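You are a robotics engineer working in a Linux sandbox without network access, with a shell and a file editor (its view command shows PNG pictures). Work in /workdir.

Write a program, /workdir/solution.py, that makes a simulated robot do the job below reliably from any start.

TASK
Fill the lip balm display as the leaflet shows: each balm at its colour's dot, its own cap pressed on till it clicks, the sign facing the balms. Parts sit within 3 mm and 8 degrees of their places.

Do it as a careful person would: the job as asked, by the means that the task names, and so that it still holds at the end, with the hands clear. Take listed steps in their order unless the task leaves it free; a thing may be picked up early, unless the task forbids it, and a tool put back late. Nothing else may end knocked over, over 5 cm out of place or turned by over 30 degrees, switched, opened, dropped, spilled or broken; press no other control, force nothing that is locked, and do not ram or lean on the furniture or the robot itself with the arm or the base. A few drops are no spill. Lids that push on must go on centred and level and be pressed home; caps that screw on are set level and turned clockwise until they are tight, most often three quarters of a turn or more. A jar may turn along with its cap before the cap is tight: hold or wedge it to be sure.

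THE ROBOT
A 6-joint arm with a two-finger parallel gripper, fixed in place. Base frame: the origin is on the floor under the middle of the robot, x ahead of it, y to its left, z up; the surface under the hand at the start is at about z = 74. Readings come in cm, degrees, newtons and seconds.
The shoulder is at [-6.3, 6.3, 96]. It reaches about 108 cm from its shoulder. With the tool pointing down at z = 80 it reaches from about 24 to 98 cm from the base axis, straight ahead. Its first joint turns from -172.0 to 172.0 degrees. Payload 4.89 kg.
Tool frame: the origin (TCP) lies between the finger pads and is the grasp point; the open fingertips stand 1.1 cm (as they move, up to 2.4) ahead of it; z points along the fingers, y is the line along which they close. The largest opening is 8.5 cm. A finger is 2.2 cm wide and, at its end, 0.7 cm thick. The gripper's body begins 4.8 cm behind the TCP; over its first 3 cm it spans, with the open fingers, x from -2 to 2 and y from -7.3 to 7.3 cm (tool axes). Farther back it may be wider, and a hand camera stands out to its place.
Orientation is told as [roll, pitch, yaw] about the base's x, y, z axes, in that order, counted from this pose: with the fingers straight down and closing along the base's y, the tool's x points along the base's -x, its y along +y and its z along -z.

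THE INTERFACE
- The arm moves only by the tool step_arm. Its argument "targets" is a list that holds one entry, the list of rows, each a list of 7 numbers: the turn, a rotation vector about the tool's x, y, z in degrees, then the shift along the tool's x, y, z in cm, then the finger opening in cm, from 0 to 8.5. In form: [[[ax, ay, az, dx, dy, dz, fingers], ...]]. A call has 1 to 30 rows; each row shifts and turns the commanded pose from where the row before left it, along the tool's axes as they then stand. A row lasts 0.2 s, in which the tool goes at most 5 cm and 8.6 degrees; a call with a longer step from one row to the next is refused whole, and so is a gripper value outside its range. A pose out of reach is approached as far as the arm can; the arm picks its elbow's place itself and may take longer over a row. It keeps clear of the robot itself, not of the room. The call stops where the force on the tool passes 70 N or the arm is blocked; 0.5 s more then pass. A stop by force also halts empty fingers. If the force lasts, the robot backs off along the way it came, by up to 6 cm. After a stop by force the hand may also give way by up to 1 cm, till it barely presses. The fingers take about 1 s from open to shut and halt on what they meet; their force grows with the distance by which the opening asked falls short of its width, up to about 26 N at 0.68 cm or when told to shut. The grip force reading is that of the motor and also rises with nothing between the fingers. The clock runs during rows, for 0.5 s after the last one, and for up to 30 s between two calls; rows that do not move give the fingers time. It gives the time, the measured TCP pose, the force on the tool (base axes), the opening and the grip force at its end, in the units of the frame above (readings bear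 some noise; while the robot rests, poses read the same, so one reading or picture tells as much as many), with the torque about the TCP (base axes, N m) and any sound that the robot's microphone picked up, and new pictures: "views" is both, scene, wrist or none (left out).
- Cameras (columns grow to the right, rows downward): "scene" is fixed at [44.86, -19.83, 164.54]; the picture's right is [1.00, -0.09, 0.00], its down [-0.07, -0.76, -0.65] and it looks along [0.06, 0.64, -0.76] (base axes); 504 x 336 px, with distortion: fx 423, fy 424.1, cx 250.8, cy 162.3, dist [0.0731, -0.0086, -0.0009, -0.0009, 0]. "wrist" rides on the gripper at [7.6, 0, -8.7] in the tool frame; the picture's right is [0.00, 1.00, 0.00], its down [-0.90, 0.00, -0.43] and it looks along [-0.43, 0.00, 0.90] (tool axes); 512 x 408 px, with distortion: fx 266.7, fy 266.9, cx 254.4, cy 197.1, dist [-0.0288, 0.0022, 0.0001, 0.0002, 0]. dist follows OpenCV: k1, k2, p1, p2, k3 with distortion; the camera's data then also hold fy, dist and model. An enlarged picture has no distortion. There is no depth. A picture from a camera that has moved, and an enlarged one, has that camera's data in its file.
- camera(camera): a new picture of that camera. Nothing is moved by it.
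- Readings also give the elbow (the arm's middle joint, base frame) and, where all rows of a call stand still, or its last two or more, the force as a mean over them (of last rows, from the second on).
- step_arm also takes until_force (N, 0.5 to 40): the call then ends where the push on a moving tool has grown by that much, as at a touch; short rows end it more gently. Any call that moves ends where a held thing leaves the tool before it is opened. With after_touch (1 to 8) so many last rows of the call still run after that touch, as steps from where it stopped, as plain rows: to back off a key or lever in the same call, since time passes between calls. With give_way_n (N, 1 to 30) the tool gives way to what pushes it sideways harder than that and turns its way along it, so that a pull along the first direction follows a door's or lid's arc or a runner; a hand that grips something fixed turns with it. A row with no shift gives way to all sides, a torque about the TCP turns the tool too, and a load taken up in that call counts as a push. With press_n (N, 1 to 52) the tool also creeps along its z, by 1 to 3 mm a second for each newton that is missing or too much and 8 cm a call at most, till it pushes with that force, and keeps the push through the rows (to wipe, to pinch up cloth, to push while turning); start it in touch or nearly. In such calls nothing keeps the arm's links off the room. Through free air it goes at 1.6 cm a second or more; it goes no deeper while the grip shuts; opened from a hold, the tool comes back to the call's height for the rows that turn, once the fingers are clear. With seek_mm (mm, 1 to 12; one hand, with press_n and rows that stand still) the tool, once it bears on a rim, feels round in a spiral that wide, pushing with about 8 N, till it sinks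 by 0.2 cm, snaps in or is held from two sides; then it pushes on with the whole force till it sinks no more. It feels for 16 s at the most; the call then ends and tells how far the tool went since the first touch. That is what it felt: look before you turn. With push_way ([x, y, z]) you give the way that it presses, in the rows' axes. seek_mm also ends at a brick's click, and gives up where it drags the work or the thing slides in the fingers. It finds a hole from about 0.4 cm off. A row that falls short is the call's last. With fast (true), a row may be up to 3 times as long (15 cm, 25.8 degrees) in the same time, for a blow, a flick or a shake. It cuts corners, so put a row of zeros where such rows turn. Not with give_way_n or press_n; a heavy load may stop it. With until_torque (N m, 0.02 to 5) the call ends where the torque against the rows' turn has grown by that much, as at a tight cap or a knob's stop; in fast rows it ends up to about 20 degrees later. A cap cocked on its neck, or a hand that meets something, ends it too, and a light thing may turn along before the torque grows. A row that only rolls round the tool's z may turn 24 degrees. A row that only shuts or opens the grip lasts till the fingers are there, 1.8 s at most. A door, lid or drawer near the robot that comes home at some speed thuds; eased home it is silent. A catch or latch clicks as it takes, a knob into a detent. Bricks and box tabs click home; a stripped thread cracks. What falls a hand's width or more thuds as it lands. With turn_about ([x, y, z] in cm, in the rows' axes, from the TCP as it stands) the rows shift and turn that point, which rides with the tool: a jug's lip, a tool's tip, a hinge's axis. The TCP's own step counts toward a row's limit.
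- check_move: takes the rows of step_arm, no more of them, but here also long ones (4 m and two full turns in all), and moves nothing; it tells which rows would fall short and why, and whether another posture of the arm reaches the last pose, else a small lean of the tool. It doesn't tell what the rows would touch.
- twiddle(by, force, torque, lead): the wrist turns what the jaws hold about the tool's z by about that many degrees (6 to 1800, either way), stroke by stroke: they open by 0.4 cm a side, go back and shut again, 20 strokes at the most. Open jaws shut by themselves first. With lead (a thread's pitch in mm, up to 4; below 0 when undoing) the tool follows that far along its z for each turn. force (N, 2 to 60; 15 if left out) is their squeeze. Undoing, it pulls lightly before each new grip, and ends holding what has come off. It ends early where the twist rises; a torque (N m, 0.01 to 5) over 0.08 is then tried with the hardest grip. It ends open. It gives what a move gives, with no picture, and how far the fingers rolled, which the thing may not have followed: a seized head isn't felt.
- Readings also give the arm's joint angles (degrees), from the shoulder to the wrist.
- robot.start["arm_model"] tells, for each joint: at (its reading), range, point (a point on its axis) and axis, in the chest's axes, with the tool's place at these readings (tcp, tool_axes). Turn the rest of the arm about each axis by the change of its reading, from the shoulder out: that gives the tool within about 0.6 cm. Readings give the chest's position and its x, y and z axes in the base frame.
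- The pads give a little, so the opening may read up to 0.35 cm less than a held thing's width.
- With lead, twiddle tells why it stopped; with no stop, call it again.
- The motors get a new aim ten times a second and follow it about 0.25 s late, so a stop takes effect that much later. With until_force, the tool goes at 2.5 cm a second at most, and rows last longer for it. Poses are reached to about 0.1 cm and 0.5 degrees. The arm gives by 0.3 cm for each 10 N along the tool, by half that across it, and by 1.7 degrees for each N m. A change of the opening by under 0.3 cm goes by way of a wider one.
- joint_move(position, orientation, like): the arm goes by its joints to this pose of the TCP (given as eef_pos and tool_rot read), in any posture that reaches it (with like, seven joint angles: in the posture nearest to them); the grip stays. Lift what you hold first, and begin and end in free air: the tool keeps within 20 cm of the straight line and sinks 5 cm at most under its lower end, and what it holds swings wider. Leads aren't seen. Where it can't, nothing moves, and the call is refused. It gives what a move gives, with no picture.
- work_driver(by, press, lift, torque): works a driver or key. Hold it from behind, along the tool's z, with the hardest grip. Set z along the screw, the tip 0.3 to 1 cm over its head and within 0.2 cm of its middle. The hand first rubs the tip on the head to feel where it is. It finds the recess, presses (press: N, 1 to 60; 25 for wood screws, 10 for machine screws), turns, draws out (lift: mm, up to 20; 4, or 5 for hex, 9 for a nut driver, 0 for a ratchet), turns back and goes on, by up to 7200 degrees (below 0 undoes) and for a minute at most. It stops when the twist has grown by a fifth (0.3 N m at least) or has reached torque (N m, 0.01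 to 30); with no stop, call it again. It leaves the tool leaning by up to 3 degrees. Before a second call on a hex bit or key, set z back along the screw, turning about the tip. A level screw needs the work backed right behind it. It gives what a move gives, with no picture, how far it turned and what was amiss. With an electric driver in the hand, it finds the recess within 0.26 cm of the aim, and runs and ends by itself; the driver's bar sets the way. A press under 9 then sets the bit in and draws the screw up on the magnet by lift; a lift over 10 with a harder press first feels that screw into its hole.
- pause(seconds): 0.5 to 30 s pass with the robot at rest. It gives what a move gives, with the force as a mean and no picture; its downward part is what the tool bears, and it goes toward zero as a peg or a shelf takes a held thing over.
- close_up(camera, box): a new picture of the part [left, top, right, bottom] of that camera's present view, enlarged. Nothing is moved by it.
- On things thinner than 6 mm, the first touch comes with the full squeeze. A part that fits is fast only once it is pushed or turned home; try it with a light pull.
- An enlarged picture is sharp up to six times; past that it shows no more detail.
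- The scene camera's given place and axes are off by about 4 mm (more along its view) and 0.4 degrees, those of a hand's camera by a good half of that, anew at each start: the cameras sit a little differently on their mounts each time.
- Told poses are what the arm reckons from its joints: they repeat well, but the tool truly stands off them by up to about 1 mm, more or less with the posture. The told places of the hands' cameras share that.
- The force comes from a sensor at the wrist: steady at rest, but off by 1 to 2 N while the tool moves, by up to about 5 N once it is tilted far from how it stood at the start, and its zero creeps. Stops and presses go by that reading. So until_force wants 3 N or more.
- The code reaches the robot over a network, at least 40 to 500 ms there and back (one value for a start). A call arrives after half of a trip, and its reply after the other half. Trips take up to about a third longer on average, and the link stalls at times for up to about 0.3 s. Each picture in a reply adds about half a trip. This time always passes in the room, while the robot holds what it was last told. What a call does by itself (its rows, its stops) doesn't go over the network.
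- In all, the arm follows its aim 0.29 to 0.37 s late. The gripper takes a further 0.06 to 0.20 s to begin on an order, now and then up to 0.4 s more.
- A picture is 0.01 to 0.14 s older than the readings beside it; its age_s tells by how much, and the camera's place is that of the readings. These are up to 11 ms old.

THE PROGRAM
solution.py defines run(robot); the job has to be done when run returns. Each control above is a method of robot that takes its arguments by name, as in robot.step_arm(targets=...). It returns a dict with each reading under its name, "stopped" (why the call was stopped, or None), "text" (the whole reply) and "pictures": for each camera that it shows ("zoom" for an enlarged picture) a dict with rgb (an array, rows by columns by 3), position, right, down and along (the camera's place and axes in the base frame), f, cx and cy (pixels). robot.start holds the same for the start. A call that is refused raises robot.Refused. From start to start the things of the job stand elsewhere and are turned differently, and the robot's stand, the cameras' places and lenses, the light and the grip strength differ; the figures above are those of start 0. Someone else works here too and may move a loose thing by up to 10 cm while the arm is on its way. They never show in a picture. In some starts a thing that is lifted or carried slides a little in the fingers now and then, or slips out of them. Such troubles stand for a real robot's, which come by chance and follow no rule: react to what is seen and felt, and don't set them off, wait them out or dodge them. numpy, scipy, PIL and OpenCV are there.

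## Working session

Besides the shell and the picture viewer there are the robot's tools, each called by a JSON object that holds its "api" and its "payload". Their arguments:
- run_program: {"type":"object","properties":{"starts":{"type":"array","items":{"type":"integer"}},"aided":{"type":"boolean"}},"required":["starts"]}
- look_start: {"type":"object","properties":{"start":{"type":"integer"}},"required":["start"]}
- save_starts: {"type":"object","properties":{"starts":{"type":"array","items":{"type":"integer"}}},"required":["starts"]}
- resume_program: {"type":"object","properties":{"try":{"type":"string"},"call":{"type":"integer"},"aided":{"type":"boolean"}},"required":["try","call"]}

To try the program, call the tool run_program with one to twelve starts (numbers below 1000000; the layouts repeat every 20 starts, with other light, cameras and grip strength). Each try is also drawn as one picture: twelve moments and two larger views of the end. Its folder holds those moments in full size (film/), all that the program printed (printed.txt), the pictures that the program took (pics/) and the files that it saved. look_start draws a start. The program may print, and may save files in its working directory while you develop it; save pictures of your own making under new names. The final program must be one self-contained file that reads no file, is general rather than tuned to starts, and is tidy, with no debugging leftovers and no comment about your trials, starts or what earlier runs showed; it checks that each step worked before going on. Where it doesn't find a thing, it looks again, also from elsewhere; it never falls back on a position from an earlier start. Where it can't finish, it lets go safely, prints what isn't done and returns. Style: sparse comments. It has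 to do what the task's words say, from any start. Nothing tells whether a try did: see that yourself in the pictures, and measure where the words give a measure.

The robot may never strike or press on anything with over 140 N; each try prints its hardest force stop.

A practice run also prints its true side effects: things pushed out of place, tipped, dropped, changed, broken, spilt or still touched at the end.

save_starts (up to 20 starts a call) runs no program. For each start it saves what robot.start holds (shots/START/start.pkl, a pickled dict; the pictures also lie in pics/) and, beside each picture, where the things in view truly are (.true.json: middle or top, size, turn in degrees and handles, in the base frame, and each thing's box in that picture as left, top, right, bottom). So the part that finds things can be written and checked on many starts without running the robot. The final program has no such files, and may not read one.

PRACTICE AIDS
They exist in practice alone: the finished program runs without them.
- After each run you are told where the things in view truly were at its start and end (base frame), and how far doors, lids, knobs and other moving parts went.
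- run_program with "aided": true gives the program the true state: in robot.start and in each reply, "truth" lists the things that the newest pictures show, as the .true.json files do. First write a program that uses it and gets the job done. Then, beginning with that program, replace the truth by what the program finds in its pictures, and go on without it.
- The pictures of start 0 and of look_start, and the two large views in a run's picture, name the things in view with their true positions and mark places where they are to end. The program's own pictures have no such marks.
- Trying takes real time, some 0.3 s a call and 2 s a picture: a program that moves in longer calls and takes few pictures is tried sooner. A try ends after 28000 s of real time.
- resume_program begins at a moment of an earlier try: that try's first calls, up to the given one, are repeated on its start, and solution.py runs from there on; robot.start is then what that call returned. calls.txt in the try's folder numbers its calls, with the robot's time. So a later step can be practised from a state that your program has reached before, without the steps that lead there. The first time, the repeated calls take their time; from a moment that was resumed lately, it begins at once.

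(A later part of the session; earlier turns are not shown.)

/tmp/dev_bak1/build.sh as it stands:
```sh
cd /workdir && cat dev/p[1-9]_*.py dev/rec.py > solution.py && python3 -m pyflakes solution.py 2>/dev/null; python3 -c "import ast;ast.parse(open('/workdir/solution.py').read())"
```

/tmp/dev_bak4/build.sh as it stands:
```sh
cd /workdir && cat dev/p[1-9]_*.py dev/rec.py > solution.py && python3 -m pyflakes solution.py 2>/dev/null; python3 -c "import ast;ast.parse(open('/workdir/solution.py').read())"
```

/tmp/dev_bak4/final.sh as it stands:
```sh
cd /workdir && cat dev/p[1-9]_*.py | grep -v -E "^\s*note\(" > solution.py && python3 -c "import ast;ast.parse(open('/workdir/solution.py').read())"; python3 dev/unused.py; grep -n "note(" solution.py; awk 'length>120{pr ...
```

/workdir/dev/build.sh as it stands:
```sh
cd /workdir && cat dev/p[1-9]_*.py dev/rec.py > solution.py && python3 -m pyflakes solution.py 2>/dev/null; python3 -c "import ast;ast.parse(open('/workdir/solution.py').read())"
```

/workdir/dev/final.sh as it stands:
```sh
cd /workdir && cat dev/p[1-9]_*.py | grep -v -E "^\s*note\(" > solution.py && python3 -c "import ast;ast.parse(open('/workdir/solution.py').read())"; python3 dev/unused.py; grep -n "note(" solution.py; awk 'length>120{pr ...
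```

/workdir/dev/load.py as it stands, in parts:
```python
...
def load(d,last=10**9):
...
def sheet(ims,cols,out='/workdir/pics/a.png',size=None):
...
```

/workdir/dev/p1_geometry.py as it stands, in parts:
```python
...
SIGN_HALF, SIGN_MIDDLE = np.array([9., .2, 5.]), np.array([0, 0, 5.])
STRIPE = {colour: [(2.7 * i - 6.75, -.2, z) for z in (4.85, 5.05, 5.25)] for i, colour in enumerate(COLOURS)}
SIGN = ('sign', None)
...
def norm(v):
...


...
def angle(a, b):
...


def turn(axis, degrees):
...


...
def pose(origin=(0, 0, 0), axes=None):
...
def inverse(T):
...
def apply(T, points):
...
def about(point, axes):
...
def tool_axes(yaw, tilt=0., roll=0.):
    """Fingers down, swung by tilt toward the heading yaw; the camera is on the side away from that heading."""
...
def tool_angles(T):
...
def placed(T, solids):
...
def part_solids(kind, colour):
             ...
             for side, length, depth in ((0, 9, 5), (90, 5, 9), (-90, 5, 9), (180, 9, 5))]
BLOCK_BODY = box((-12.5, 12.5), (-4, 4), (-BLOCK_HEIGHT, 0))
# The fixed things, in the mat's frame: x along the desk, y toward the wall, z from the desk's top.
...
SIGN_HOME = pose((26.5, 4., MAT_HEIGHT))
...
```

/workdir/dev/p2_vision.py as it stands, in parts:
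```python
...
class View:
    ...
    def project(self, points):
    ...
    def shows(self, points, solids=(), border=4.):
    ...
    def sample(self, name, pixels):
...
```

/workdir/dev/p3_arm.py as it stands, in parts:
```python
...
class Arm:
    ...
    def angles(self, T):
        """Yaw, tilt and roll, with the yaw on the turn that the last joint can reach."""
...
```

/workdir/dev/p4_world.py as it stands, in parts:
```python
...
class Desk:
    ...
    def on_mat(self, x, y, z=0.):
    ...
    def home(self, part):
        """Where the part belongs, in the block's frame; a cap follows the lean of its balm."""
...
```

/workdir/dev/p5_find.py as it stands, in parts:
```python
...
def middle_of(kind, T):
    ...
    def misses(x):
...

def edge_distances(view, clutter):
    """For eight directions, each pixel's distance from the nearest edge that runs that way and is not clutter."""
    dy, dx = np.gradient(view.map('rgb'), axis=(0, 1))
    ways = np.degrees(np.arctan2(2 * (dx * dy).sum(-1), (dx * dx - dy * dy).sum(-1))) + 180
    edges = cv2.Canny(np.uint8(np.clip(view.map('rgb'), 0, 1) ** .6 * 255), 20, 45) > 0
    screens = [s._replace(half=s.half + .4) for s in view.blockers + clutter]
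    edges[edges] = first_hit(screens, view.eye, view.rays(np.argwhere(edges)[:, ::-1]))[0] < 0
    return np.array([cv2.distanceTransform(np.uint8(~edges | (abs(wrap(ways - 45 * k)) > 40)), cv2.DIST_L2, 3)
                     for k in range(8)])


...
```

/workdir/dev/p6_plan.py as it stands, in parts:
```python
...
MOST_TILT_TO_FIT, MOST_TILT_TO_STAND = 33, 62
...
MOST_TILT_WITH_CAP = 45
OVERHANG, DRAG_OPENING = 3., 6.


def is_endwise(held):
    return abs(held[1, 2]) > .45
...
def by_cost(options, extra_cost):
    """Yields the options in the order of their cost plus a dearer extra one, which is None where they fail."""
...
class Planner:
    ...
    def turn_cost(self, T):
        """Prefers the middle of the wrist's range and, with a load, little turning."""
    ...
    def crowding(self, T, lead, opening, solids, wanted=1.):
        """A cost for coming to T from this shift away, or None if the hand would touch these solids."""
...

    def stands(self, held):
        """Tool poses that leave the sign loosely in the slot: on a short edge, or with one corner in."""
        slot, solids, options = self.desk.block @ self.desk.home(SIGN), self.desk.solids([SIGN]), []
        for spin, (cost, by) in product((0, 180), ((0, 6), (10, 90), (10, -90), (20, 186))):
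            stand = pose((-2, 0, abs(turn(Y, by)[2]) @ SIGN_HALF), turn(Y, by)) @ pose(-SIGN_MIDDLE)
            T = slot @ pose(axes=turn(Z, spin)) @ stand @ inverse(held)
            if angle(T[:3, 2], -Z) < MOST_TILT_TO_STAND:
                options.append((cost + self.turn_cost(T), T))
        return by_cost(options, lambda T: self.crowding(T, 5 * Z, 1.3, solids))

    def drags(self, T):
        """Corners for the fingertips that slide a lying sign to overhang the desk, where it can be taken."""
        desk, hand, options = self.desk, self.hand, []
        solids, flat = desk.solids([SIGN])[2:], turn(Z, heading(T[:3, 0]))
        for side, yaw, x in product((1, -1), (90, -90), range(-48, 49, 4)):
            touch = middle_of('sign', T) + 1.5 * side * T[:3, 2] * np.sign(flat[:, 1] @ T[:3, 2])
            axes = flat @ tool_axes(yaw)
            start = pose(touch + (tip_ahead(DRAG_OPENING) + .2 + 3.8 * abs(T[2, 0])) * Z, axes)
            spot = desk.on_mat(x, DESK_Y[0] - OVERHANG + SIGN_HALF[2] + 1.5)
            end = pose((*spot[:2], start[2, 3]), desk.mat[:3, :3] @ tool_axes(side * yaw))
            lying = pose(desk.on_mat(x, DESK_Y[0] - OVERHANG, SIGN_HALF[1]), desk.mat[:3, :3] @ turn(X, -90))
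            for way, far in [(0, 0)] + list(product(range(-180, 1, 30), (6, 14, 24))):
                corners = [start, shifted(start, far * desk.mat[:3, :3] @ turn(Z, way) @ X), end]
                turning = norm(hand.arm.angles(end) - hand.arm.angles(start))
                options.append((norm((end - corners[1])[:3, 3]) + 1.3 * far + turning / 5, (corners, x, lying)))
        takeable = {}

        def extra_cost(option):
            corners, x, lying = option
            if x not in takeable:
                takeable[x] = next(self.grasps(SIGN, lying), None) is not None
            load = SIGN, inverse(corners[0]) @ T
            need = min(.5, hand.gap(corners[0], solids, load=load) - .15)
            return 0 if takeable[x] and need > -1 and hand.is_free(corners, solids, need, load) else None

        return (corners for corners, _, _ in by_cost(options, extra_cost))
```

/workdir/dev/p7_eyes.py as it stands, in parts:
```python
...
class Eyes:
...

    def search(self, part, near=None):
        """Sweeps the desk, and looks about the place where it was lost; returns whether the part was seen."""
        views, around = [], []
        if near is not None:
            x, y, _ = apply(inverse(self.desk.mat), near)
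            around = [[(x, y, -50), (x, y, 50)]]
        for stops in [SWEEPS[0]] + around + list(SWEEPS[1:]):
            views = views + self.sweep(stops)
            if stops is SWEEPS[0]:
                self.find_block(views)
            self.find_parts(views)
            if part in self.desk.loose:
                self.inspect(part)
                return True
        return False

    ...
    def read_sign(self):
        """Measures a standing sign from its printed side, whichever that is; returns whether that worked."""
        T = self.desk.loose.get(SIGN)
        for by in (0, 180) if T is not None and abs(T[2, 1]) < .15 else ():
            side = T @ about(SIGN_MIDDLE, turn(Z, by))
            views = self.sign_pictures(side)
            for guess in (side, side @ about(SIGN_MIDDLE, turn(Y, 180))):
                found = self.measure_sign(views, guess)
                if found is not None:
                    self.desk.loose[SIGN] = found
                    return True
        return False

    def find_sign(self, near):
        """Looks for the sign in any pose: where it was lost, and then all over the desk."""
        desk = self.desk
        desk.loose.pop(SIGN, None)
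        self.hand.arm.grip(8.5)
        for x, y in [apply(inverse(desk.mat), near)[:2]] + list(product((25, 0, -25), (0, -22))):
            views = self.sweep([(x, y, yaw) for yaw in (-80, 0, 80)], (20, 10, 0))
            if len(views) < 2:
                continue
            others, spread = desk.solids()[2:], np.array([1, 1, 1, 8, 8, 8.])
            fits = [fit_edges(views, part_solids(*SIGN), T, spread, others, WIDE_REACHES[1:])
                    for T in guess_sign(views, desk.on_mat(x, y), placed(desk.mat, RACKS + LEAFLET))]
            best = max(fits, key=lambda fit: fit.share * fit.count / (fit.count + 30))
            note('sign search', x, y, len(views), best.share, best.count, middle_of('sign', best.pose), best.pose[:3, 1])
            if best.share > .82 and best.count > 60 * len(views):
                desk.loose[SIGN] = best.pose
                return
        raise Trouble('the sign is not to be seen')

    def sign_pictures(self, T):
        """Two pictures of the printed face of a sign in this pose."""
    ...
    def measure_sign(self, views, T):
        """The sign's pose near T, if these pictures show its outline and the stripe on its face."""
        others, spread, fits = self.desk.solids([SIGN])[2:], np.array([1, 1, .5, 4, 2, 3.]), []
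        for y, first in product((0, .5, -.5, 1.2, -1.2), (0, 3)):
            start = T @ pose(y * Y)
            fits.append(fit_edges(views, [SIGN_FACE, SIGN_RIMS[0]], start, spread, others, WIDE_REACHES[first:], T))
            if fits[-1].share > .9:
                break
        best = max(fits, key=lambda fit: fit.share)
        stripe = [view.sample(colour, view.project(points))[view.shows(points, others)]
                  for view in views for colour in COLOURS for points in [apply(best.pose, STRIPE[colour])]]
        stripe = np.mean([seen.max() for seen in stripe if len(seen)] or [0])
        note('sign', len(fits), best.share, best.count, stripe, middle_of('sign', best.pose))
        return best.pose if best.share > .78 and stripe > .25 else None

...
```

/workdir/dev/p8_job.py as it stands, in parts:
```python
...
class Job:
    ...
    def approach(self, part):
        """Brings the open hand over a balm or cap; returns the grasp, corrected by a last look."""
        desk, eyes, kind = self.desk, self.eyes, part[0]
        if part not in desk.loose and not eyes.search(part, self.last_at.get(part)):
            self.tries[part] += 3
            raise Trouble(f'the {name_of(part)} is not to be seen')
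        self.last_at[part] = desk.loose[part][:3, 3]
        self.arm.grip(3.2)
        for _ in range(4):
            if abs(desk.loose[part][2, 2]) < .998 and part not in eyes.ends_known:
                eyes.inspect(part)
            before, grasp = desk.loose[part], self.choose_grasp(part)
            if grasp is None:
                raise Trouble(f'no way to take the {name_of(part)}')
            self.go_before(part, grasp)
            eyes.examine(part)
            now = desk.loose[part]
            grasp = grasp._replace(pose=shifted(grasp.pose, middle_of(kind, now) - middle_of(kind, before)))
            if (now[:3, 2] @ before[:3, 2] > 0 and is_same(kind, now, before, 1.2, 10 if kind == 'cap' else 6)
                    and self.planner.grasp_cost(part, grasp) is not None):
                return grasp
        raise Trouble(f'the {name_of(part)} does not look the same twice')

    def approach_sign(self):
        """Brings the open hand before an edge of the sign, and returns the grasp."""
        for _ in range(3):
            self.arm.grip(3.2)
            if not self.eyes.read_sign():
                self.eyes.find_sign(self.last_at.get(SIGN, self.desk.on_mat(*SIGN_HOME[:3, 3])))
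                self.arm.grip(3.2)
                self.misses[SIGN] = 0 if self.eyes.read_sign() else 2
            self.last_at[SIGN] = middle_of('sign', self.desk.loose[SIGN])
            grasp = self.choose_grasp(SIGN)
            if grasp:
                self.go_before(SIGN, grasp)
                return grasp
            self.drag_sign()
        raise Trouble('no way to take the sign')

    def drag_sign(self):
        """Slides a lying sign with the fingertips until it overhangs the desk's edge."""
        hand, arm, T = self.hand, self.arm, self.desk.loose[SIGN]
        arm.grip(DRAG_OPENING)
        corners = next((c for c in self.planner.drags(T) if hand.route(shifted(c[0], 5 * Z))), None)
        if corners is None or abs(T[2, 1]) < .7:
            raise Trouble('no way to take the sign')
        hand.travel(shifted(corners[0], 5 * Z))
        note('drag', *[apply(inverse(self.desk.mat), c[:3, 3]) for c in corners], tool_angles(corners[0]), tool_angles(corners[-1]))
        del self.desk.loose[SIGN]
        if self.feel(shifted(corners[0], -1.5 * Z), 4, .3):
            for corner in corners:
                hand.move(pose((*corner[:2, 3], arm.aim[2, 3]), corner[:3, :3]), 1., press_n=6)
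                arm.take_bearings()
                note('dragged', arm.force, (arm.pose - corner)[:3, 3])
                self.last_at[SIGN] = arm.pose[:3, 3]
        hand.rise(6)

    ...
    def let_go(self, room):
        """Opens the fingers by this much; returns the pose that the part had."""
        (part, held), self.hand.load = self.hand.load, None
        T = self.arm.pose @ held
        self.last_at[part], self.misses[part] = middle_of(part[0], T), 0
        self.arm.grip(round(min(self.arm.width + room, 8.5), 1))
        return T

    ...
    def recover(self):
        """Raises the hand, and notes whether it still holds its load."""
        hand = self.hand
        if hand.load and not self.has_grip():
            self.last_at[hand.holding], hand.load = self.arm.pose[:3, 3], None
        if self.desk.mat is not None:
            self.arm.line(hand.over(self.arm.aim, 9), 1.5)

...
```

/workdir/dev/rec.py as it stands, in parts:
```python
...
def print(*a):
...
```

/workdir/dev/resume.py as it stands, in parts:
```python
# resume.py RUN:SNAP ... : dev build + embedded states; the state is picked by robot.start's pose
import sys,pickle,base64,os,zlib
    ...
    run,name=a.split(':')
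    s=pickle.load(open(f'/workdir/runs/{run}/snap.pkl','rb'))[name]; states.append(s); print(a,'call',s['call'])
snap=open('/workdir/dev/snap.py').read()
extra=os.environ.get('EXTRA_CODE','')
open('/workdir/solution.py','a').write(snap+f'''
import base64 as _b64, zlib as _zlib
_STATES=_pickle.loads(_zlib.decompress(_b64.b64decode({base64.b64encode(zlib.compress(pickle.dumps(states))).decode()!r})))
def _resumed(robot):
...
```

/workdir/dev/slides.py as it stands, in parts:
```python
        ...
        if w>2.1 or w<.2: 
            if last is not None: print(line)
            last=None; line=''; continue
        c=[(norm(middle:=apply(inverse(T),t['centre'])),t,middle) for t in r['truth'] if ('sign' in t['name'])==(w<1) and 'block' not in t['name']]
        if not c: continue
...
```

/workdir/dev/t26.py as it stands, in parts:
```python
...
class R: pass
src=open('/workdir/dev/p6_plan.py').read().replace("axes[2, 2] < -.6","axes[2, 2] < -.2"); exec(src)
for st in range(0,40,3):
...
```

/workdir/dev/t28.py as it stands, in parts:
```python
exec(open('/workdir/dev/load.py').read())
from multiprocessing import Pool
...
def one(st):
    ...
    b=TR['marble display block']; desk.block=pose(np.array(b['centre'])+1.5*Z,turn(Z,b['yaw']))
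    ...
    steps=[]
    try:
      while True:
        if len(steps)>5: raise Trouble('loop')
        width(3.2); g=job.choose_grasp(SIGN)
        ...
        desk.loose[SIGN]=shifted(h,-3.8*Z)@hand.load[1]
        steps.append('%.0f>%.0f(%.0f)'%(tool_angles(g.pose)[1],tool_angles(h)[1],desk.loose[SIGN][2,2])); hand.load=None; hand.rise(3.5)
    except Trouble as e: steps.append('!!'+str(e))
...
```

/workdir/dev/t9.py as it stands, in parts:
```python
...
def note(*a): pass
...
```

```bash
cd /workdir; python3 - <<'EOF'
p='/workdir/dev/p6_plan.py'; s=open(p).read()
a=s.index("    def stands("); b=s.index("    def drags(")
s=s[:a]+'''    def stands(self, held):
        """Tool poses that leave the sign loosely in the slot, turned as far upright as the hand can."""
        slot, solids, options = self.desk.block @ self.desk.home(SIGN), self.desk.solids([SIGN]), []
        for spin, side, (by, x) in product((0, 180), (1, -1), STANDS):
            axes = turn(Y, side * by)
            stand = pose((side * x, 0, abs(axes[2]) @ SIGN_HALF), axes) @ pose(-SIGN_MIDDLE)
            T = slot @ pose(axes=turn(Z, spin)) @ stand @ inverse(held)
            if angle(T[:3, 2], -Z) < MOST_TILT_TO_STAND:
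                options.append((by / 9 + self.turn_cost(T), T))
        return by_cost(options, lambda T: self.crowding(T, 5 * Z, 1.3, solids))

'''+s[b:]
s=s.replace("""OVERHANG, DRAG_OPENING = 3., 6.
""","""OVERHANG, DRAG_OPENING = 3., 6.
# Turns and places at which the sign is left in the slot; from a corner it tips on toward upright.
STANDS = ((6, -2), (30, 1.2), (45, 3.7), (90, 0), (110, 2), (174, 2))
""")
open(p,'w').write(s)
p='/workdir/dev/t28.py'; s=open(p).read()
s=s.replace("""        steps.append('%.0f>%.0f(%.0f)'%(tool_angles(g.pose)[1],tool_angles(h)[1],desk.loose[SIGN][2,2]));""","""        L=inverse(slot)@desk.loose[SIGN]; sp=0 if L[1,1]>0 else 180; L=pose(axes=turn(Z,-sp))@L; by=np.degrees(np.arctan2(L[0,2],L[2,2])); sd=np.sign(by)
        nb,x=(6,-2) if abs(by)<60 else (90,0) if abs(by)<120 else (174,2); ax=turn(Y,sd*nb)
        desk.loose[SIGN]=slot@pose(axes=turn(Z,sp))@pose((sd*x,0,abs(ax[2])@SIGN_HALF),ax)@pose(-SIGN_MIDDLE)
        steps.append('%.0f>%.0f(%.0f)'%(tool_angles(g.pose)[1],tool_angles(h)[1],by));""").replace("len(steps)>5","len(steps)>3")
open(p,'w').write(s)
EOF
OMP_NUM_THREADS=1 timeout 570 python3 dev/t28.py
```

```text
0 yaw 58: 39>-45(-90),-30>-30(-90),-30>-30(-90),-30>-30(-90),!!loop | -39>45(-90),-0>45(-45),ok  149s
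1 yaw 167: -54>30(-90),-45>39(-6),ok | 54>-30(-90),ok  25s
2 yaw -114: 51>-25(110),!!no grasp | 54>-30(-90),-0>60(-30),ok  60s
3 yaw 34: 39>-25(-110),45>-15(-30),ok | 51>-25(110),45>-15(30),6>6(6),6>6(6),!!loop  5s
4 yaw -45: -54>-54(-174),-54>-54(-174),-54>-54(-174),-54>-54(-174),!!loop | !!no free way for the hand  17s
5 yaw -137: 51>-25(110),45>-15(30),ok | 39>-25(-110),45>-15(-30),6>6(-6),6>6(-6),!!loop  4s
6 yaw 124: -54>30(-90),!!no free way for the hand | -54>30(-90),ok  4s
7 yaw 49: 39>-45(-90),-0>45(-45),ok | 51>-45(90),-0>45(45),ok  7s
8 yaw -147: 51>-45(90),15>60(45),ok | 39>-45(-90),15>60(-45),ok  7s
9 yaw 37: 39>-25(-110),-0>-0(-90),45>-15(-30),ok | -39>25(-110),-0>45(-45),-6>-6(-6),-6>-6(-6),!!loop  6s
10 yaw -45: -54>-54(-174),-54>-54(-174),-54>-54(-174),-54>-54(-174),!!loop | !!no free way for the hand  23s
11 yaw -10: 54>-30(-90),!!no stand | -39>45(-90),!!no stand  45s
12 yaw -108: 51>-45(90),15>60(45),ok | 54>-30(-90),15>60(-45),ok  4s
13 yaw -116: 51>-45(90),15>60(45),ok | 39>-45(-90),15>60(-45),ok  6s
14 yaw 51: 39>-25(-110),45>-0(-45),ok | 51>-25(110),45>-0(45),6>6(6),6>6(6),!!loop  6s
15 yaw -29: 54>-30(-90),!!no stand | 54>-30(-90),!!no stand  72s
16 yaw 53: 39>-25(-110),-0>-45(-45),ok | -39>25(-110),-0>45(-45),ok  9s
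17 yaw 179: -39>45(-90),-45>15(-30),ok | 54>-30(-90),ok  14s
18 yaw -45: -54>-54(-174),-54>-54(-174),-54>-54(-174),-54>-54(-174),!!loop | !!no free way for the hand  37s
19 yaw 24: 39>-45(-90),-0>45(-45),ok | 51>-45(90),-0>45(45),ok  5s
```

```bash
cd /workdir; python3 - <<'EOF'
def edit(p,*pairs):
    p='/workdir/dev/'+p; s=open(p).read()
    for a,b in pairs:
        assert s.count(a)==1,(p,a,s.count(a)); s=s.replace(a,b)
    open(p,'w').write(s)
edit('p1_geometry.py',("BLOCK_BODY = ","SIGN_FLIPS = [about(SIGN_MIDDLE, turn(axis, by)) for axis, by in ((Y, 0), (Y, 180), (Z, 180), (X, 180))]\nBLOCK_BODY = "))
edit('p5_find.py',("def edge_distances(",'''def stripe_match(views, T, others):
    """How well the pictures show the coloured stripe of a sign in this pose; undecided if they cannot see it."""
    screens = others + placed(T, part_solids(*SIGN))
    seen = [view.sample(colour, view.project(points))[view.shows(points, screens)]
            for view in views for colour in COLOURS for points in [apply(T, STRIPE[colour])]]
    return np.mean([values.max() for values in seen if len(values)] or [.15])


def edge_distances('''))
edit('p6_plan.py',("options.append((by / 9 + self.turn_cost(T), T))","options.append((by / 9 + spin / 90 + self.turn_cost(T), T))"),
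("""            touch = middle_of('sign', T) + 1.5 * side * T[:3, 2] * np.sign(flat[:, 1] @ T[:3, 2])
            axes = flat @ tool_axes(yaw)
""","""            top_inward = side * np.sign(flat[:, 1] @ T[:3, 2])
            touch, axes = apply(T, SIGN_MIDDLE + 1.5 * top_inward * Z), flat @ tool_axes(yaw)
"""),
("""                turning = norm(hand.arm.angles(end) - hand.arm.angles(start))
                options.append((norm((end - corners[1])[:3, 3]) + 1.3 * far + turning / 5, (corners, x, lying)))
""","""                cost = norm(hand.arm.angles(end) - hand.arm.angles(start)) / 5 + 50 * top_inward + 1.3 * far
                options.append((cost + norm((end - corners[1])[:3, 3]), (corners, x, lying)))
"""),
("slide a lying sign to overhang the desk, where it can be taken.","slide a lying sign till its top overhangs the desk, to be taken there."))
edit('p7_eyes.py',
("    def search(self, part, near=None):","    def search(self, part, last=None):"),
("""        if near is not None:
            x, y, _ = apply(inverse(self.desk.mat), near)
""","""        if last is not None:
            x, y, _ = apply(inverse(self.desk.mat), last[:3, 3])
"""),
("""        for by in (0, 180) if T is not None and abs(T[2, 1]) < .15 else ():
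            side = T @ about(SIGN_MIDDLE, turn(Z, by))
            views = self.sign_pictures(side)
            for guess in (side, side @ about(SIGN_MIDDLE, turn(Y, 180))):
                found = self.measure_sign(views, guess)
""","""        for flips in (SIGN_FLIPS[:2], SIGN_FLIPS[2:]) if T is not None and abs(T[2, 1]) < .15 else ():
            views = self.sign_pictures(T @ flips[0])
            for flip in flips:
                found = self.measure_sign(views, T @ flip)
"""),
("""    def find_sign(self, near):
        \"\"\"Looks for the sign in any pose: where it was lost, and then all over the desk.\"\"\"""",
"""    def find_sign(self, last):
        \"\"\"Looks for the sign in any pose: about its last one, and then all over the desk.\"\"\""""),
("[apply(inverse(desk.mat), near)[:2]]","[apply(inverse(desk.mat) @ last, SIGN_MIDDLE)[:2]]"),
("""                desk.loose[SIGN] = best.pose
""","""                # Where the print does not tell its top, it has most likely toppled about its long edge.
                desk.loose[SIGN] = max((best.pose @ flip for flip in SIGN_FLIPS),
                                       key=lambda T: stripe_match(views, T, others) + .04 * T[:3, 0] @ last[:3, 0])
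                note('oriented', [stripe_match(views, best.pose @ flip, others) for flip in SIGN_FLIPS], desk.loose[SIGN][:3, 1], desk.loose[SIGN][:3, 2])
"""),
("""        stripe = [view.sample(colour, view.project(points))[view.shows(points, others)]
                  for view in views for colour in COLOURS for points in [apply(best.pose, STRIPE[colour])]]
        stripe = np.mean([seen.max() for seen in stripe if len(seen)] or [0])
""","""        stripe = stripe_match(views, best.pose, others)
"""))
edit('p8_job.py',
("self.last_at[part] = desk.loose[part][:3, 3]","self.last_at[part] = desk.loose[part]"),
("self.last_at.get(SIGN, self.desk.on_mat(*SIGN_HOME[:3, 3]))","self.last_at.get(SIGN, self.desk.mat @ SIGN_HOME)"),
("self.last_at[SIGN] = middle_of('sign', self.desk.loose[SIGN])","self.last_at[SIGN] = self.desk.loose[SIGN]"),
("self.last_at[SIGN] = arm.pose[:3, 3]","self.last_at[SIGN] = corner @ inverse(corners[0]) @ T"),
("self.last_at[part], self.misses[part] = middle_of(part[0], T), 0","self.last_at[part], self.misses[part] = T, 0"),
("self.last_at[hand.holding], hand.load = self.arm.pose[:3, 3], None","self.last_at[hand.holding], hand.load = self.arm.pose @ hand.load[1], None"))
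edit('resume.py',("states.append(s);","""states.append(s)
    import numpy as np
    if any(np.ndim(v)==1 for v in s['lost'].values()):
        ex=[e for e in pickle.load(open(f'/workdir/runs/{run}/log.pkl','rb'))[1] if e[0]<=s['call'] and e[3] and e[3][0][0]=='sign']
        s['lost']={('sign',None):ex[-1][4]@ex[-1][3][1]} if ex else {}
   """))
EOF
sh dev/final.sh; OMP_NUM_THREADS=1 timeout 400 python3 dev/t9.py 0 3 4 7 11 | cut -c1-200; python3 dev/resume.py 016_start77:sign1 016_start80:sign1 016_start75:sign1 016_start81:sign0
```

```text
unused def run
 2016 12352 99295 solution.py
0 0 rb:-45>45(6s),-0>-0(5s) oc:45>-45(6s),-0>-0(4s)  s:-0>-0(10s) views 2 11.0s
0 1 rb:15>15(4s),-45>45(6s),-0>-0(5s) oc:-35>45(6s),-0>-0(4s)  s:-0>-0(10s) views 2 28.4s
3 0 gb:-45>45(6s),-0>-0(4s) oc:-30>45(6s),-0>-0(5s) bc:-40>45(6s),-0>-0(4s)  s:-0>-0(9s) views 2 18.2s
3 1 gb:45>-45(6s),-0>-0(4s) oc:45>-45(6s),-0>-0(4s) bc:40>-50(6s),-0>-0(4s)  s:-0>-0(9s) views 2 18.3s
4 0  s:-0>-0(5s) views 2 7.9s
7 0 yc:45>-45(6s),-0>-0(4s)  s:-0>-0(10s) views 2 6.6s
7 1 yc:-35>45(6s),-0>-0(4s)  s:-0>-0(10s) views 2 7.7s
11 0 rb:-45>46(6s),-0>-0(4s) gb:-45>45(6s),-0>-0(6s) yc:45>-45(6s),-0>-0(5s)  s:-0>-0(9s) views 2 9.4s
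11 1 rb:-45>45(6s),-0>-0(4s) gb:30>-60(6s),-0>-0(6s) yc:-35>45(6s),-0>-0(5s)  s:-0>-0(9s) views 2 7.9s
016_start77:sign1 call 390
016_start80:sign1 call 434
016_start75:sign1 call 343
016_start81:sign0 call 302
```

{"api": "resume_program", "payload": {"try": "016_start80", "call": 434}}

```text
start 80: the program ran to its end; ended at 1286 s after 109 calls; force stops 0; side effects: none; picture: runs/025_start80/film.png
truly, at the start (base frame, cm): marble display block middle [53.5, 41.7, 76.0], turned 58.0 degrees; red lip balm middle [29.5, 89.2, 74.8], turned -134.0 degrees; orange lip balm middle [25.3, 81.7, 77.2], turned 132.0 degrees; yellow lip balm middle [46.0, 72.1, 77.8], turned 127.0 degrees; green lip balm middle [37.2, 54.9, 77.2], turned 136.0 degrees; blue lip balm middle [39.8, 70.6, 77.8], turned -108.0 degrees; purple lip balm middle [26.7, 75.4, 77.8], turned 96.0 degrees; header sign middle [78.5, 37.9, 79.6], turned -45.0 degrees; red balm cap middle [66.5, 34.9, 75.6], turned -45.0 degrees; orange balm cap middle [71.5, 23.6, 74.9], turned 135.0 degrees; yellow balm cap middle [69.6, 29.8, 75.6], turned 152.0 degrees; green balm cap middle [89.8, 27.1, 75.0], turned -7.0 degrees; blue balm cap middle [59.2, 33.9, 75.0], turned -134.0 degrees; purple balm cap middle [76.7, 32.4, 75.6], turned -45.0 degrees; lip balm kit board middle [56.9, 53.8, 75.8], turned -45.0 degrees; lip balm leaflet middle [66.9, 63.8, 89.0], turned -45.0 degrees
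truly, at the end (base frame, cm): marble display block middle [53.5, 41.7, 76.0], turned 57.0 degrees; red lip balm middle [48.6, 32.7, 78.5], turned -125.0 degrees; orange lip balm middle [50.9, 36.1, 78.7], turned 129.0 degrees; yellow lip balm middle [53.0, 39.4, 78.9], turned 116.0 degrees; green lip balm middle [55.2, 42.9, 79.0], turned 134.0 degrees; blue lip balm middle [57.4, 46.3, 79.2], turned -111.0 degrees; purple lip balm middle [59.5, 49.6, 79.3], turned 95.0 degrees; header sign middle [50.9, 43.2, 80.7], turned 57.0 degrees; red balm cap middle [48.6, 32.7, 81.2], turned -48.0 degrees; orange balm cap middle [50.8, 36.0, 81.4], turned -174.0 degrees; yellow balm cap middle [52.9, 39.3, 81.6], turned 149.0 degrees; green balm cap middle [55.1, 42.8, 81.7], turned -24.0 degrees; blue balm cap middle [57.3, 46.2, 81.9], turned -137.0 degrees; purple balm cap middle [59.4, 49.5, 82.0], turned -48.0 degrees; lip balm kit board middle [56.9, 53.8, 75.8], turned -45.0 degrees; lip balm leaflet middle [66.9, 63.8, 89.0], turned -45.0 degrees
checked True left []
WALL 334 s, calls 110 (303 s), pictures 24 (37 s)
```

```bash
cd /workdir; r=$(ls runs | tail -1); grep -v -E " (fitted|block|SNAP|TRACE|feel|load|gripped)" runs/$r/notes.txt | cut -c1-150; python3 dev/resume2.py
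```

```text
8 t1006 sign search 26.35 -7.10 3 0.97 355 [69.47 28.61 74.89] [0.01 -0.01 1.00]
8 t1006 oriented (0.15 0.15 0.00 0.00) [0.01 -0.01 1.00] [-0.71 -0.71 -0.00]
12 t1023 drag [26.67 -7.63 2.99] [26.67 -7.63 2.99] [28.00 -32.00 2.99] [45.14 -0.00 0.00] [44.98 -0.00 0.00]
14 t1029 dragged [-1.10 -0.80 4.40] [0.05 -0.01 -0.08]
15 t1031 dragged [0.70 -0.60 4.40] [0.04 0.00 -0.08]
16 t1038 dragged [1.40 1.20 4.90] [-0.09 0.09 -0.70]
26 t1060 sign search 28.00 -33.50 3 0.88 355 [55.11 12.18 74.25] [0.00 -0.00 1.00]
26 t1060 oriented (0.15 0.15 0.00 0.00) [0.00 -0.00 1.00] [-0.61 -0.80 -0.00]
30 t1077 drag [27.95 -29.42 2.31] [27.95 -29.42 2.31] [28.00 -32.00 2.31] [52.67 -0.00 0.00] [44.98 -0.00 0.00]
32 t1083 dragged [-1.20 -1.00 5.40] [0.01 -0.01 -0.00]
33 t1085 dragged [-0.60 -1.00 5.30] [0.02 -0.01 -0.00]
34 t1087 dragged [0.50 1.70 7.30] [0.06 0.07 -0.02]
44 t1110 sign search 28.00 -33.50 3 0.80 357 [53.32 10.58 74.32] [0.01 0.00 1.00]
50 t1130 sign search 25 0 3 0.68 340 [81.70 29.05 74.24] [-0.03 0.03 1.00]
56 t1150 sign search 25 -22 3 0.83 309 [53.28 10.60 74.26] [-0.00 -0.01 1.00]
56 t1150 oriented (0.15 0.15 0.00 0.00) [-0.00 -0.01 1.00] [-0.71 -0.71 -0.01]
57 t1158 grasp (sign None) [-44.97 -0.07 60.35] 2.90
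74 t1204 stand [57.32 -2.71 -1.86]
78 t1216 seated -0.09 [-0.60 -1.60 0.20] ()
86 t1232 sign 1 0.96 449 0.96 [49.47 41.41 81.69]
86 t1232 grasp (sign None) [57.09 -4.27 -3.04] 2.00
97 t1254 line up 0.15 [-0.07 0.16 0.00]
101 t1268 seated 0.08 [0.30 -0.90 1.10] ()
108 t1282 sign 1 0.97 440 0.90 [50.88 43.17 80.73]
109 t1286 PRINT checked True left ()
109 t1286 PRINT WALL 334 s, calls 110 (303 s), pictures 24 (37 s)
```

{"api": "resume_program", "payload": {"try": "015_start63", "call": 421}}

```text
start 63: the program ran to its end; ended at 2549 s after 544 calls; force stops 0; side effects: none; picture: runs/026_start63/film.png
truly, at the start (base frame, cm): marble display block middle [60.7, 45.0, 76.1], turned 34.0 degrees; red lip balm middle [40.0, 81.4, 77.8], turned -45.0 degrees; orange lip balm middle [32.1, 83.5, 77.8], turned 18.0 degrees; yellow lip balm middle [55.6, 68.7, 77.8], turned -152.0 degrees; green lip balm middle [40.7, 59.8, 74.8], turned -45.0 degrees; blue lip balm middle [49.8, 78.5, 77.8], turned 57.0 degrees; purple lip balm middle [36.9, 66.3, 77.2], turned -43.0 degrees; header sign middle [82.0, 41.4, 79.6], turned -45.0 degrees; red balm cap middle [77.7, 42.2, 75.6], turned -127.0 degrees; orange balm cap middle [77.5, 25.9, 74.9], turned -47.0 degrees; yellow balm cap middle [76.9, 38.3, 75.6], turned -44.0 degrees; green balm cap middle [83.2, 21.2, 75.0], turned 12.0 degrees; blue balm cap middle [65.0, 37.1, 74.9], turned -45.0 degrees; purple balm cap middle [64.8, 27.1, 75.0], turned -42.0 degrees
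truly, at the end (base frame, cm): marble display block middle [60.7, 45.0, 76.1], turned 34.0 degrees; red lip balm middle [52.9, 38.7, 79.0], turned -43.0 degrees; orange lip balm middle [56.2, 40.9, 79.0], turned 22.0 degrees; yellow lip balm middle [59.5, 43.2, 79.0], turned -147.0 degrees; green lip balm middle [62.8, 45.4, 79.0], turned -60.0 degrees; blue lip balm middle [66.2, 47.6, 79.0], turned 61.0 degrees; purple lip balm middle [69.5, 49.8, 79.0], turned -39.0 degrees; header sign middle [59.9, 48.5, 84.8], turned -56.0 degrees; red balm cap middle [52.9, 38.7, 81.7], turned -124.0 degrees; orange balm cap middle [56.2, 40.9, 81.7], turned -7.0 degrees; yellow balm cap middle [59.5, 43.2, 81.7], turned -37.0 degrees; green balm cap middle [62.8, 45.4, 81.7], turned 16.0 degrees; blue balm cap middle [66.2, 47.6, 81.7], turned -68.0 degrees; purple balm cap middle [69.5, 49.8, 81.7], turned -39.0 degrees; lip balm leaflet middle [70.5, 67.4, 89.0], turned -45.0 degrees; lip balm kit board middle [60.5, 57.3, 75.8], turned -45.0 degrees
setback: the sign is not to be seen
setback: the sign is not to be seen
setback: the sign is not to be seen
setback: the sign is not to be seen
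setback: the sign is not to be seen
setback: the sign is not to be seen
setback: no way to take the sign
setback: the sign is not to be seen
setback: the sign is not to be seen
setback: the sign is not to be seen
checked True left ['sign']
WALL 2114 s, calls 545 (1754 s), pictures 236 (333 s)
```

```bash
cd /workdir; r=$(ls runs | tail -1); grep -v -E " (fitted|block|SNAP|TRACE|feel|load|gripped)" runs/$r/notes.txt | cut -c1-150 | head -70; sh dev/final.sh
```

```text
5 t934 mat [60.01 56.71] -45.11
13 t955 mat again [60.26 57.04] -44.86 1.55
13 t955 gains [0.97 1.00 1.08]
25 t985 calibrated 9 0.01 [-0.16 -0.08 -0.05]
25 t985 height 74.14
25 t985 mat again [60.51 57.29] -44.94 1.47
33 t1004 sign search 26.50 4.00 3 0.86 345 [83.82 42.38 77.53] [0.37 0.39 0.84]
33 t1004 oriented (0.15 0.15 0.01 0.14) [0.37 0.39 0.84] [-0.50 -0.68 0.53]
34 t1011 grasp (sign None) [-38.42 -3.41 57.73] 2.00
47 t1044 stand [33.71 -6.23 -0.17]
51 t1055 seated 0.42 [-0.10 0.10 0.20] ()
59 t1071 sign 2 0.99 433 0.01 [57.27 46.06 81.89]
59 t1071 sign 2 0.99 295 0.01 [57.26 46.08 81.86]
64 t1086 sign 2 0.96 445 0.00 [57.29 46.05 81.97]
64 t1086 sign 2 0.99 302 0.98 [57.30 46.03 81.90]
64 t1086 grasp (sign None) [34.31 38.47 -0.49] 2.00
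76 t1112 stand [33.60 -24.70 -0.48]
80 t1124 seated -0.06 [0.10 -0.60 1.10] ()
84 t1132 sign 10 0.00 0 0.15 [57.30 46.14 86.10]
84 t1132 sign 10 0.00 0 0.15 [57.30 46.14 86.10]
84 t1132 sign 10 0.00 0 0.15 [57.30 46.14 86.10]
84 t1132 sign 10 0.00 0 0.15 [57.30 46.14 86.10]
92 t1180 sign search 5.64 -10.21 3 0.42 139 [61.37 46.53 77.92] [0.30 -0.95 0.08]
98 t1197 sign search 25 0 3 0.63 368 [85.16 32.50 74.49] [-0.01 0.01 1.00]
104 t1215 sign search 25 -22 3 0.60 256 [84.87 32.45 74.76] [-0.01 0.00 1.00]
110 t1234 sign search 0 0 3 0.68 57 [61.54 44.70 74.33] [0.17 -0.16 0.97]
116 t1252 sign search 0 -22 3 0.59 146 [58.07 42.76 75.28] [0.31 -0.46 0.83]
122 t1271 sign search -25 0 3 0.74 265 [35.76 76.22 74.55] [0.01 -0.02 1.00]
128 t1290 sign search -25 -22 3 0.78 273 [35.64 76.11 74.58] [0.01 -0.00 1.00]
128 t1290 PRINT setback: the sign is not to be seen
137 t1314 sign search 5.64 -10.21 3 0.49 154 [63.20 46.80 76.34] [-0.14 0.66 0.74]
143 t1333 sign search 25 0 3 0.62 358 [85.16 32.48 74.49] [-0.01 0.00 1.00]
149 t1351 sign search 25 -22 3 0.65 301 [84.86 32.44 74.72] [-0.01 0.01 1.00]
155 t1370 sign search 0 0 3 0.47 189 [62.98 46.34 77.52] [-0.21 0.30 0.93]
161 t1388 sign search 0 -22 3 0.51 300 [58.04 41.97 79.07] [-0.17 0.18 0.97]
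167 t1406 sign search -25 0 3 0.72 243 [35.74 76.23 74.54] [0.00 -0.02 1.00]
173 t1425 sign search -25 -22 3 0.81 306 [35.65 76.12 74.58] [0.00 -0.01 1.00]
173 t1425 PRINT setback: the sign is not to be seen
182 t1450 sign search 5.64 -10.21 3 0.52 174 [62.10 45.98 76.37] [-0.12 0.06 0.99]
188 t1470 sign search 25 0 3 0.62 367 [85.16 32.50 74.45] [-0.02 0.01 1.00]
194 t1488 sign search 25 -22 3 0.69 302 [85.08 32.41 74.54] [-0.01 -0.00 1.00]
200 t1506 sign search 0 0 3 0.45 121 [64.28 45.46 75.86] [0.13 -0.42 0.90]
206 t1524 sign search 0 -22 3 0.58 132 [57.16 43.62 75.43] [-0.01 0.03 1.00]
212 t1542 sign search -25 0 3 0.71 258 [35.77 76.23 74.43] [0.02 -0.02 1.00]
218 t1561 sign search -25 -22 3 0.77 263 [35.64 81.77 74.60] [0.00 -0.00 1.00]
218 t1561 PRINT setback: the sign is not to be seen
227 t1587 sign search 5.64 -10.21 3 0.53 185 [62.35 46.46 78.45] [-0.38 0.53 0.76]
233 t1606 sign search 25 0 3 0.62 368 [85.19 32.48 74.48] [-0.02 0.01 1.00]
239 t1624 sign search 25 -22 3 0.71 261 [85.05 32.39 74.60] [-0.00 -0.00 1.00]
246 t1644 sign search 0 0 3 0.86 76 [62.67 45.06 74.24] [0.10 -0.15 0.98]
252 t1662 sign search 0 -22 3 0.61 138 [61.85 46.55 75.67] [-0.11 -0.00 0.99]
258 t1681 sign search -25 0 3 0.70 172 [41.16 81.62 74.80] [-0.02 -0.01 1.00]
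264 t1700 sign search -25 -22 3 0.79 263 [35.59 81.73 74.65] [0.00 -0.00 1.00]
264 t1700 PRINT setback: the sign is not to be seen
273 t1724 sign search 5.64 -10.21 3 0.47 254 [63.97 46.59 78.02] [0.16 0.17 0.97]
279 t1742 sign search 25 0 3 0.63 344 [85.18 32.49 74.48] [-0.01 -0.00 1.00]
285 t1760 sign search 25 -22 3 0.68 305 [84.87 32.46 74.69] [-0.01 0.01 1.00]
291 t1779 sign search 0 0 3 0.52 170 [63.38 45.93 77.32] [-0.53 0.23 0.82]
297 t1798 sign search 0 -22 3 0.65 120 [58.79 42.93 73.89] [0.17 -0.29 0.94]
303 t1816 sign search -25 0 3 0.63 299 [41.69 82.19 74.99] [-0.02 0.03 1.00]
309 t1835 sign search -25 -22 3 0.66 260 [35.43 76.19 74.07] [0.12 0.06 0.99]
309 t1835 PRINT setback: the sign is not to be seen
318 t1859 sign search 5.64 -10.21 3 0.47 180 [59.30 44.37 78.24] [-0.39 0.51 0.77]
324 t1876 sign search 25 0 3 0.61 353 [85.18 32.49 74.48] [-0.02 0.01 1.00]
330 t1894 sign search 25 -22 3 0.67 240 [84.92 32.47 74.65] [-0.02 0.01 1.00]
336 t1913 sign search 0 0 3 0.77 74 [64.21 46.10 74.22] [0.10 -0.15 0.98]
342 t1931 sign search 0 -22 3 0.51 239 [57.21 43.20 78.09] [-0.44 0.57 0.70]
348 t1949 sign search -25 0 3 0.72 235 [35.76 76.23 74.53] [0.00 -0.02 1.00]
354 t1968 sign search -25 -22 3 0.75 311 [35.64 76.11 74.58] [0.01 -0.00 1.00]
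354 t1968 PRINT setback: the sign is not to be seen
unused def run
 2016 12352 99295 solution.py
```

```bash
cd /workdir; python3 - <<'EOF'
exec(open('/workdir/dev/load.py').read())
log,ex=pickle.load(open('runs/026_start63/log.pkl','rb'))
fs=sorted(glob.glob('runs/026_start63/pics/*.png'),key=lambda f:int(os.path.basename(f).split('_')[0]))
idx=[i for i,l in enumerate(log) if i and l[2]['pictures']]
print(len(fs),len(idx),idx[:20])
ims=[cv2.imread(fs[idx.index(i)])[...,::-1] for i in idx if 26<=i<=33]+[cv2.imread(fs[idx.index(i)])[...,::-1] for i in idx if 85<=i<=92]
sheet(ims,3,size=(512,408))
EOF
```

```text
236 236 [1, 2, 5, 7, 9, 11, 13, 15, 17, 19, 21, 23, 25, 29, 31, 33, 42, 44, 57, 59]
```

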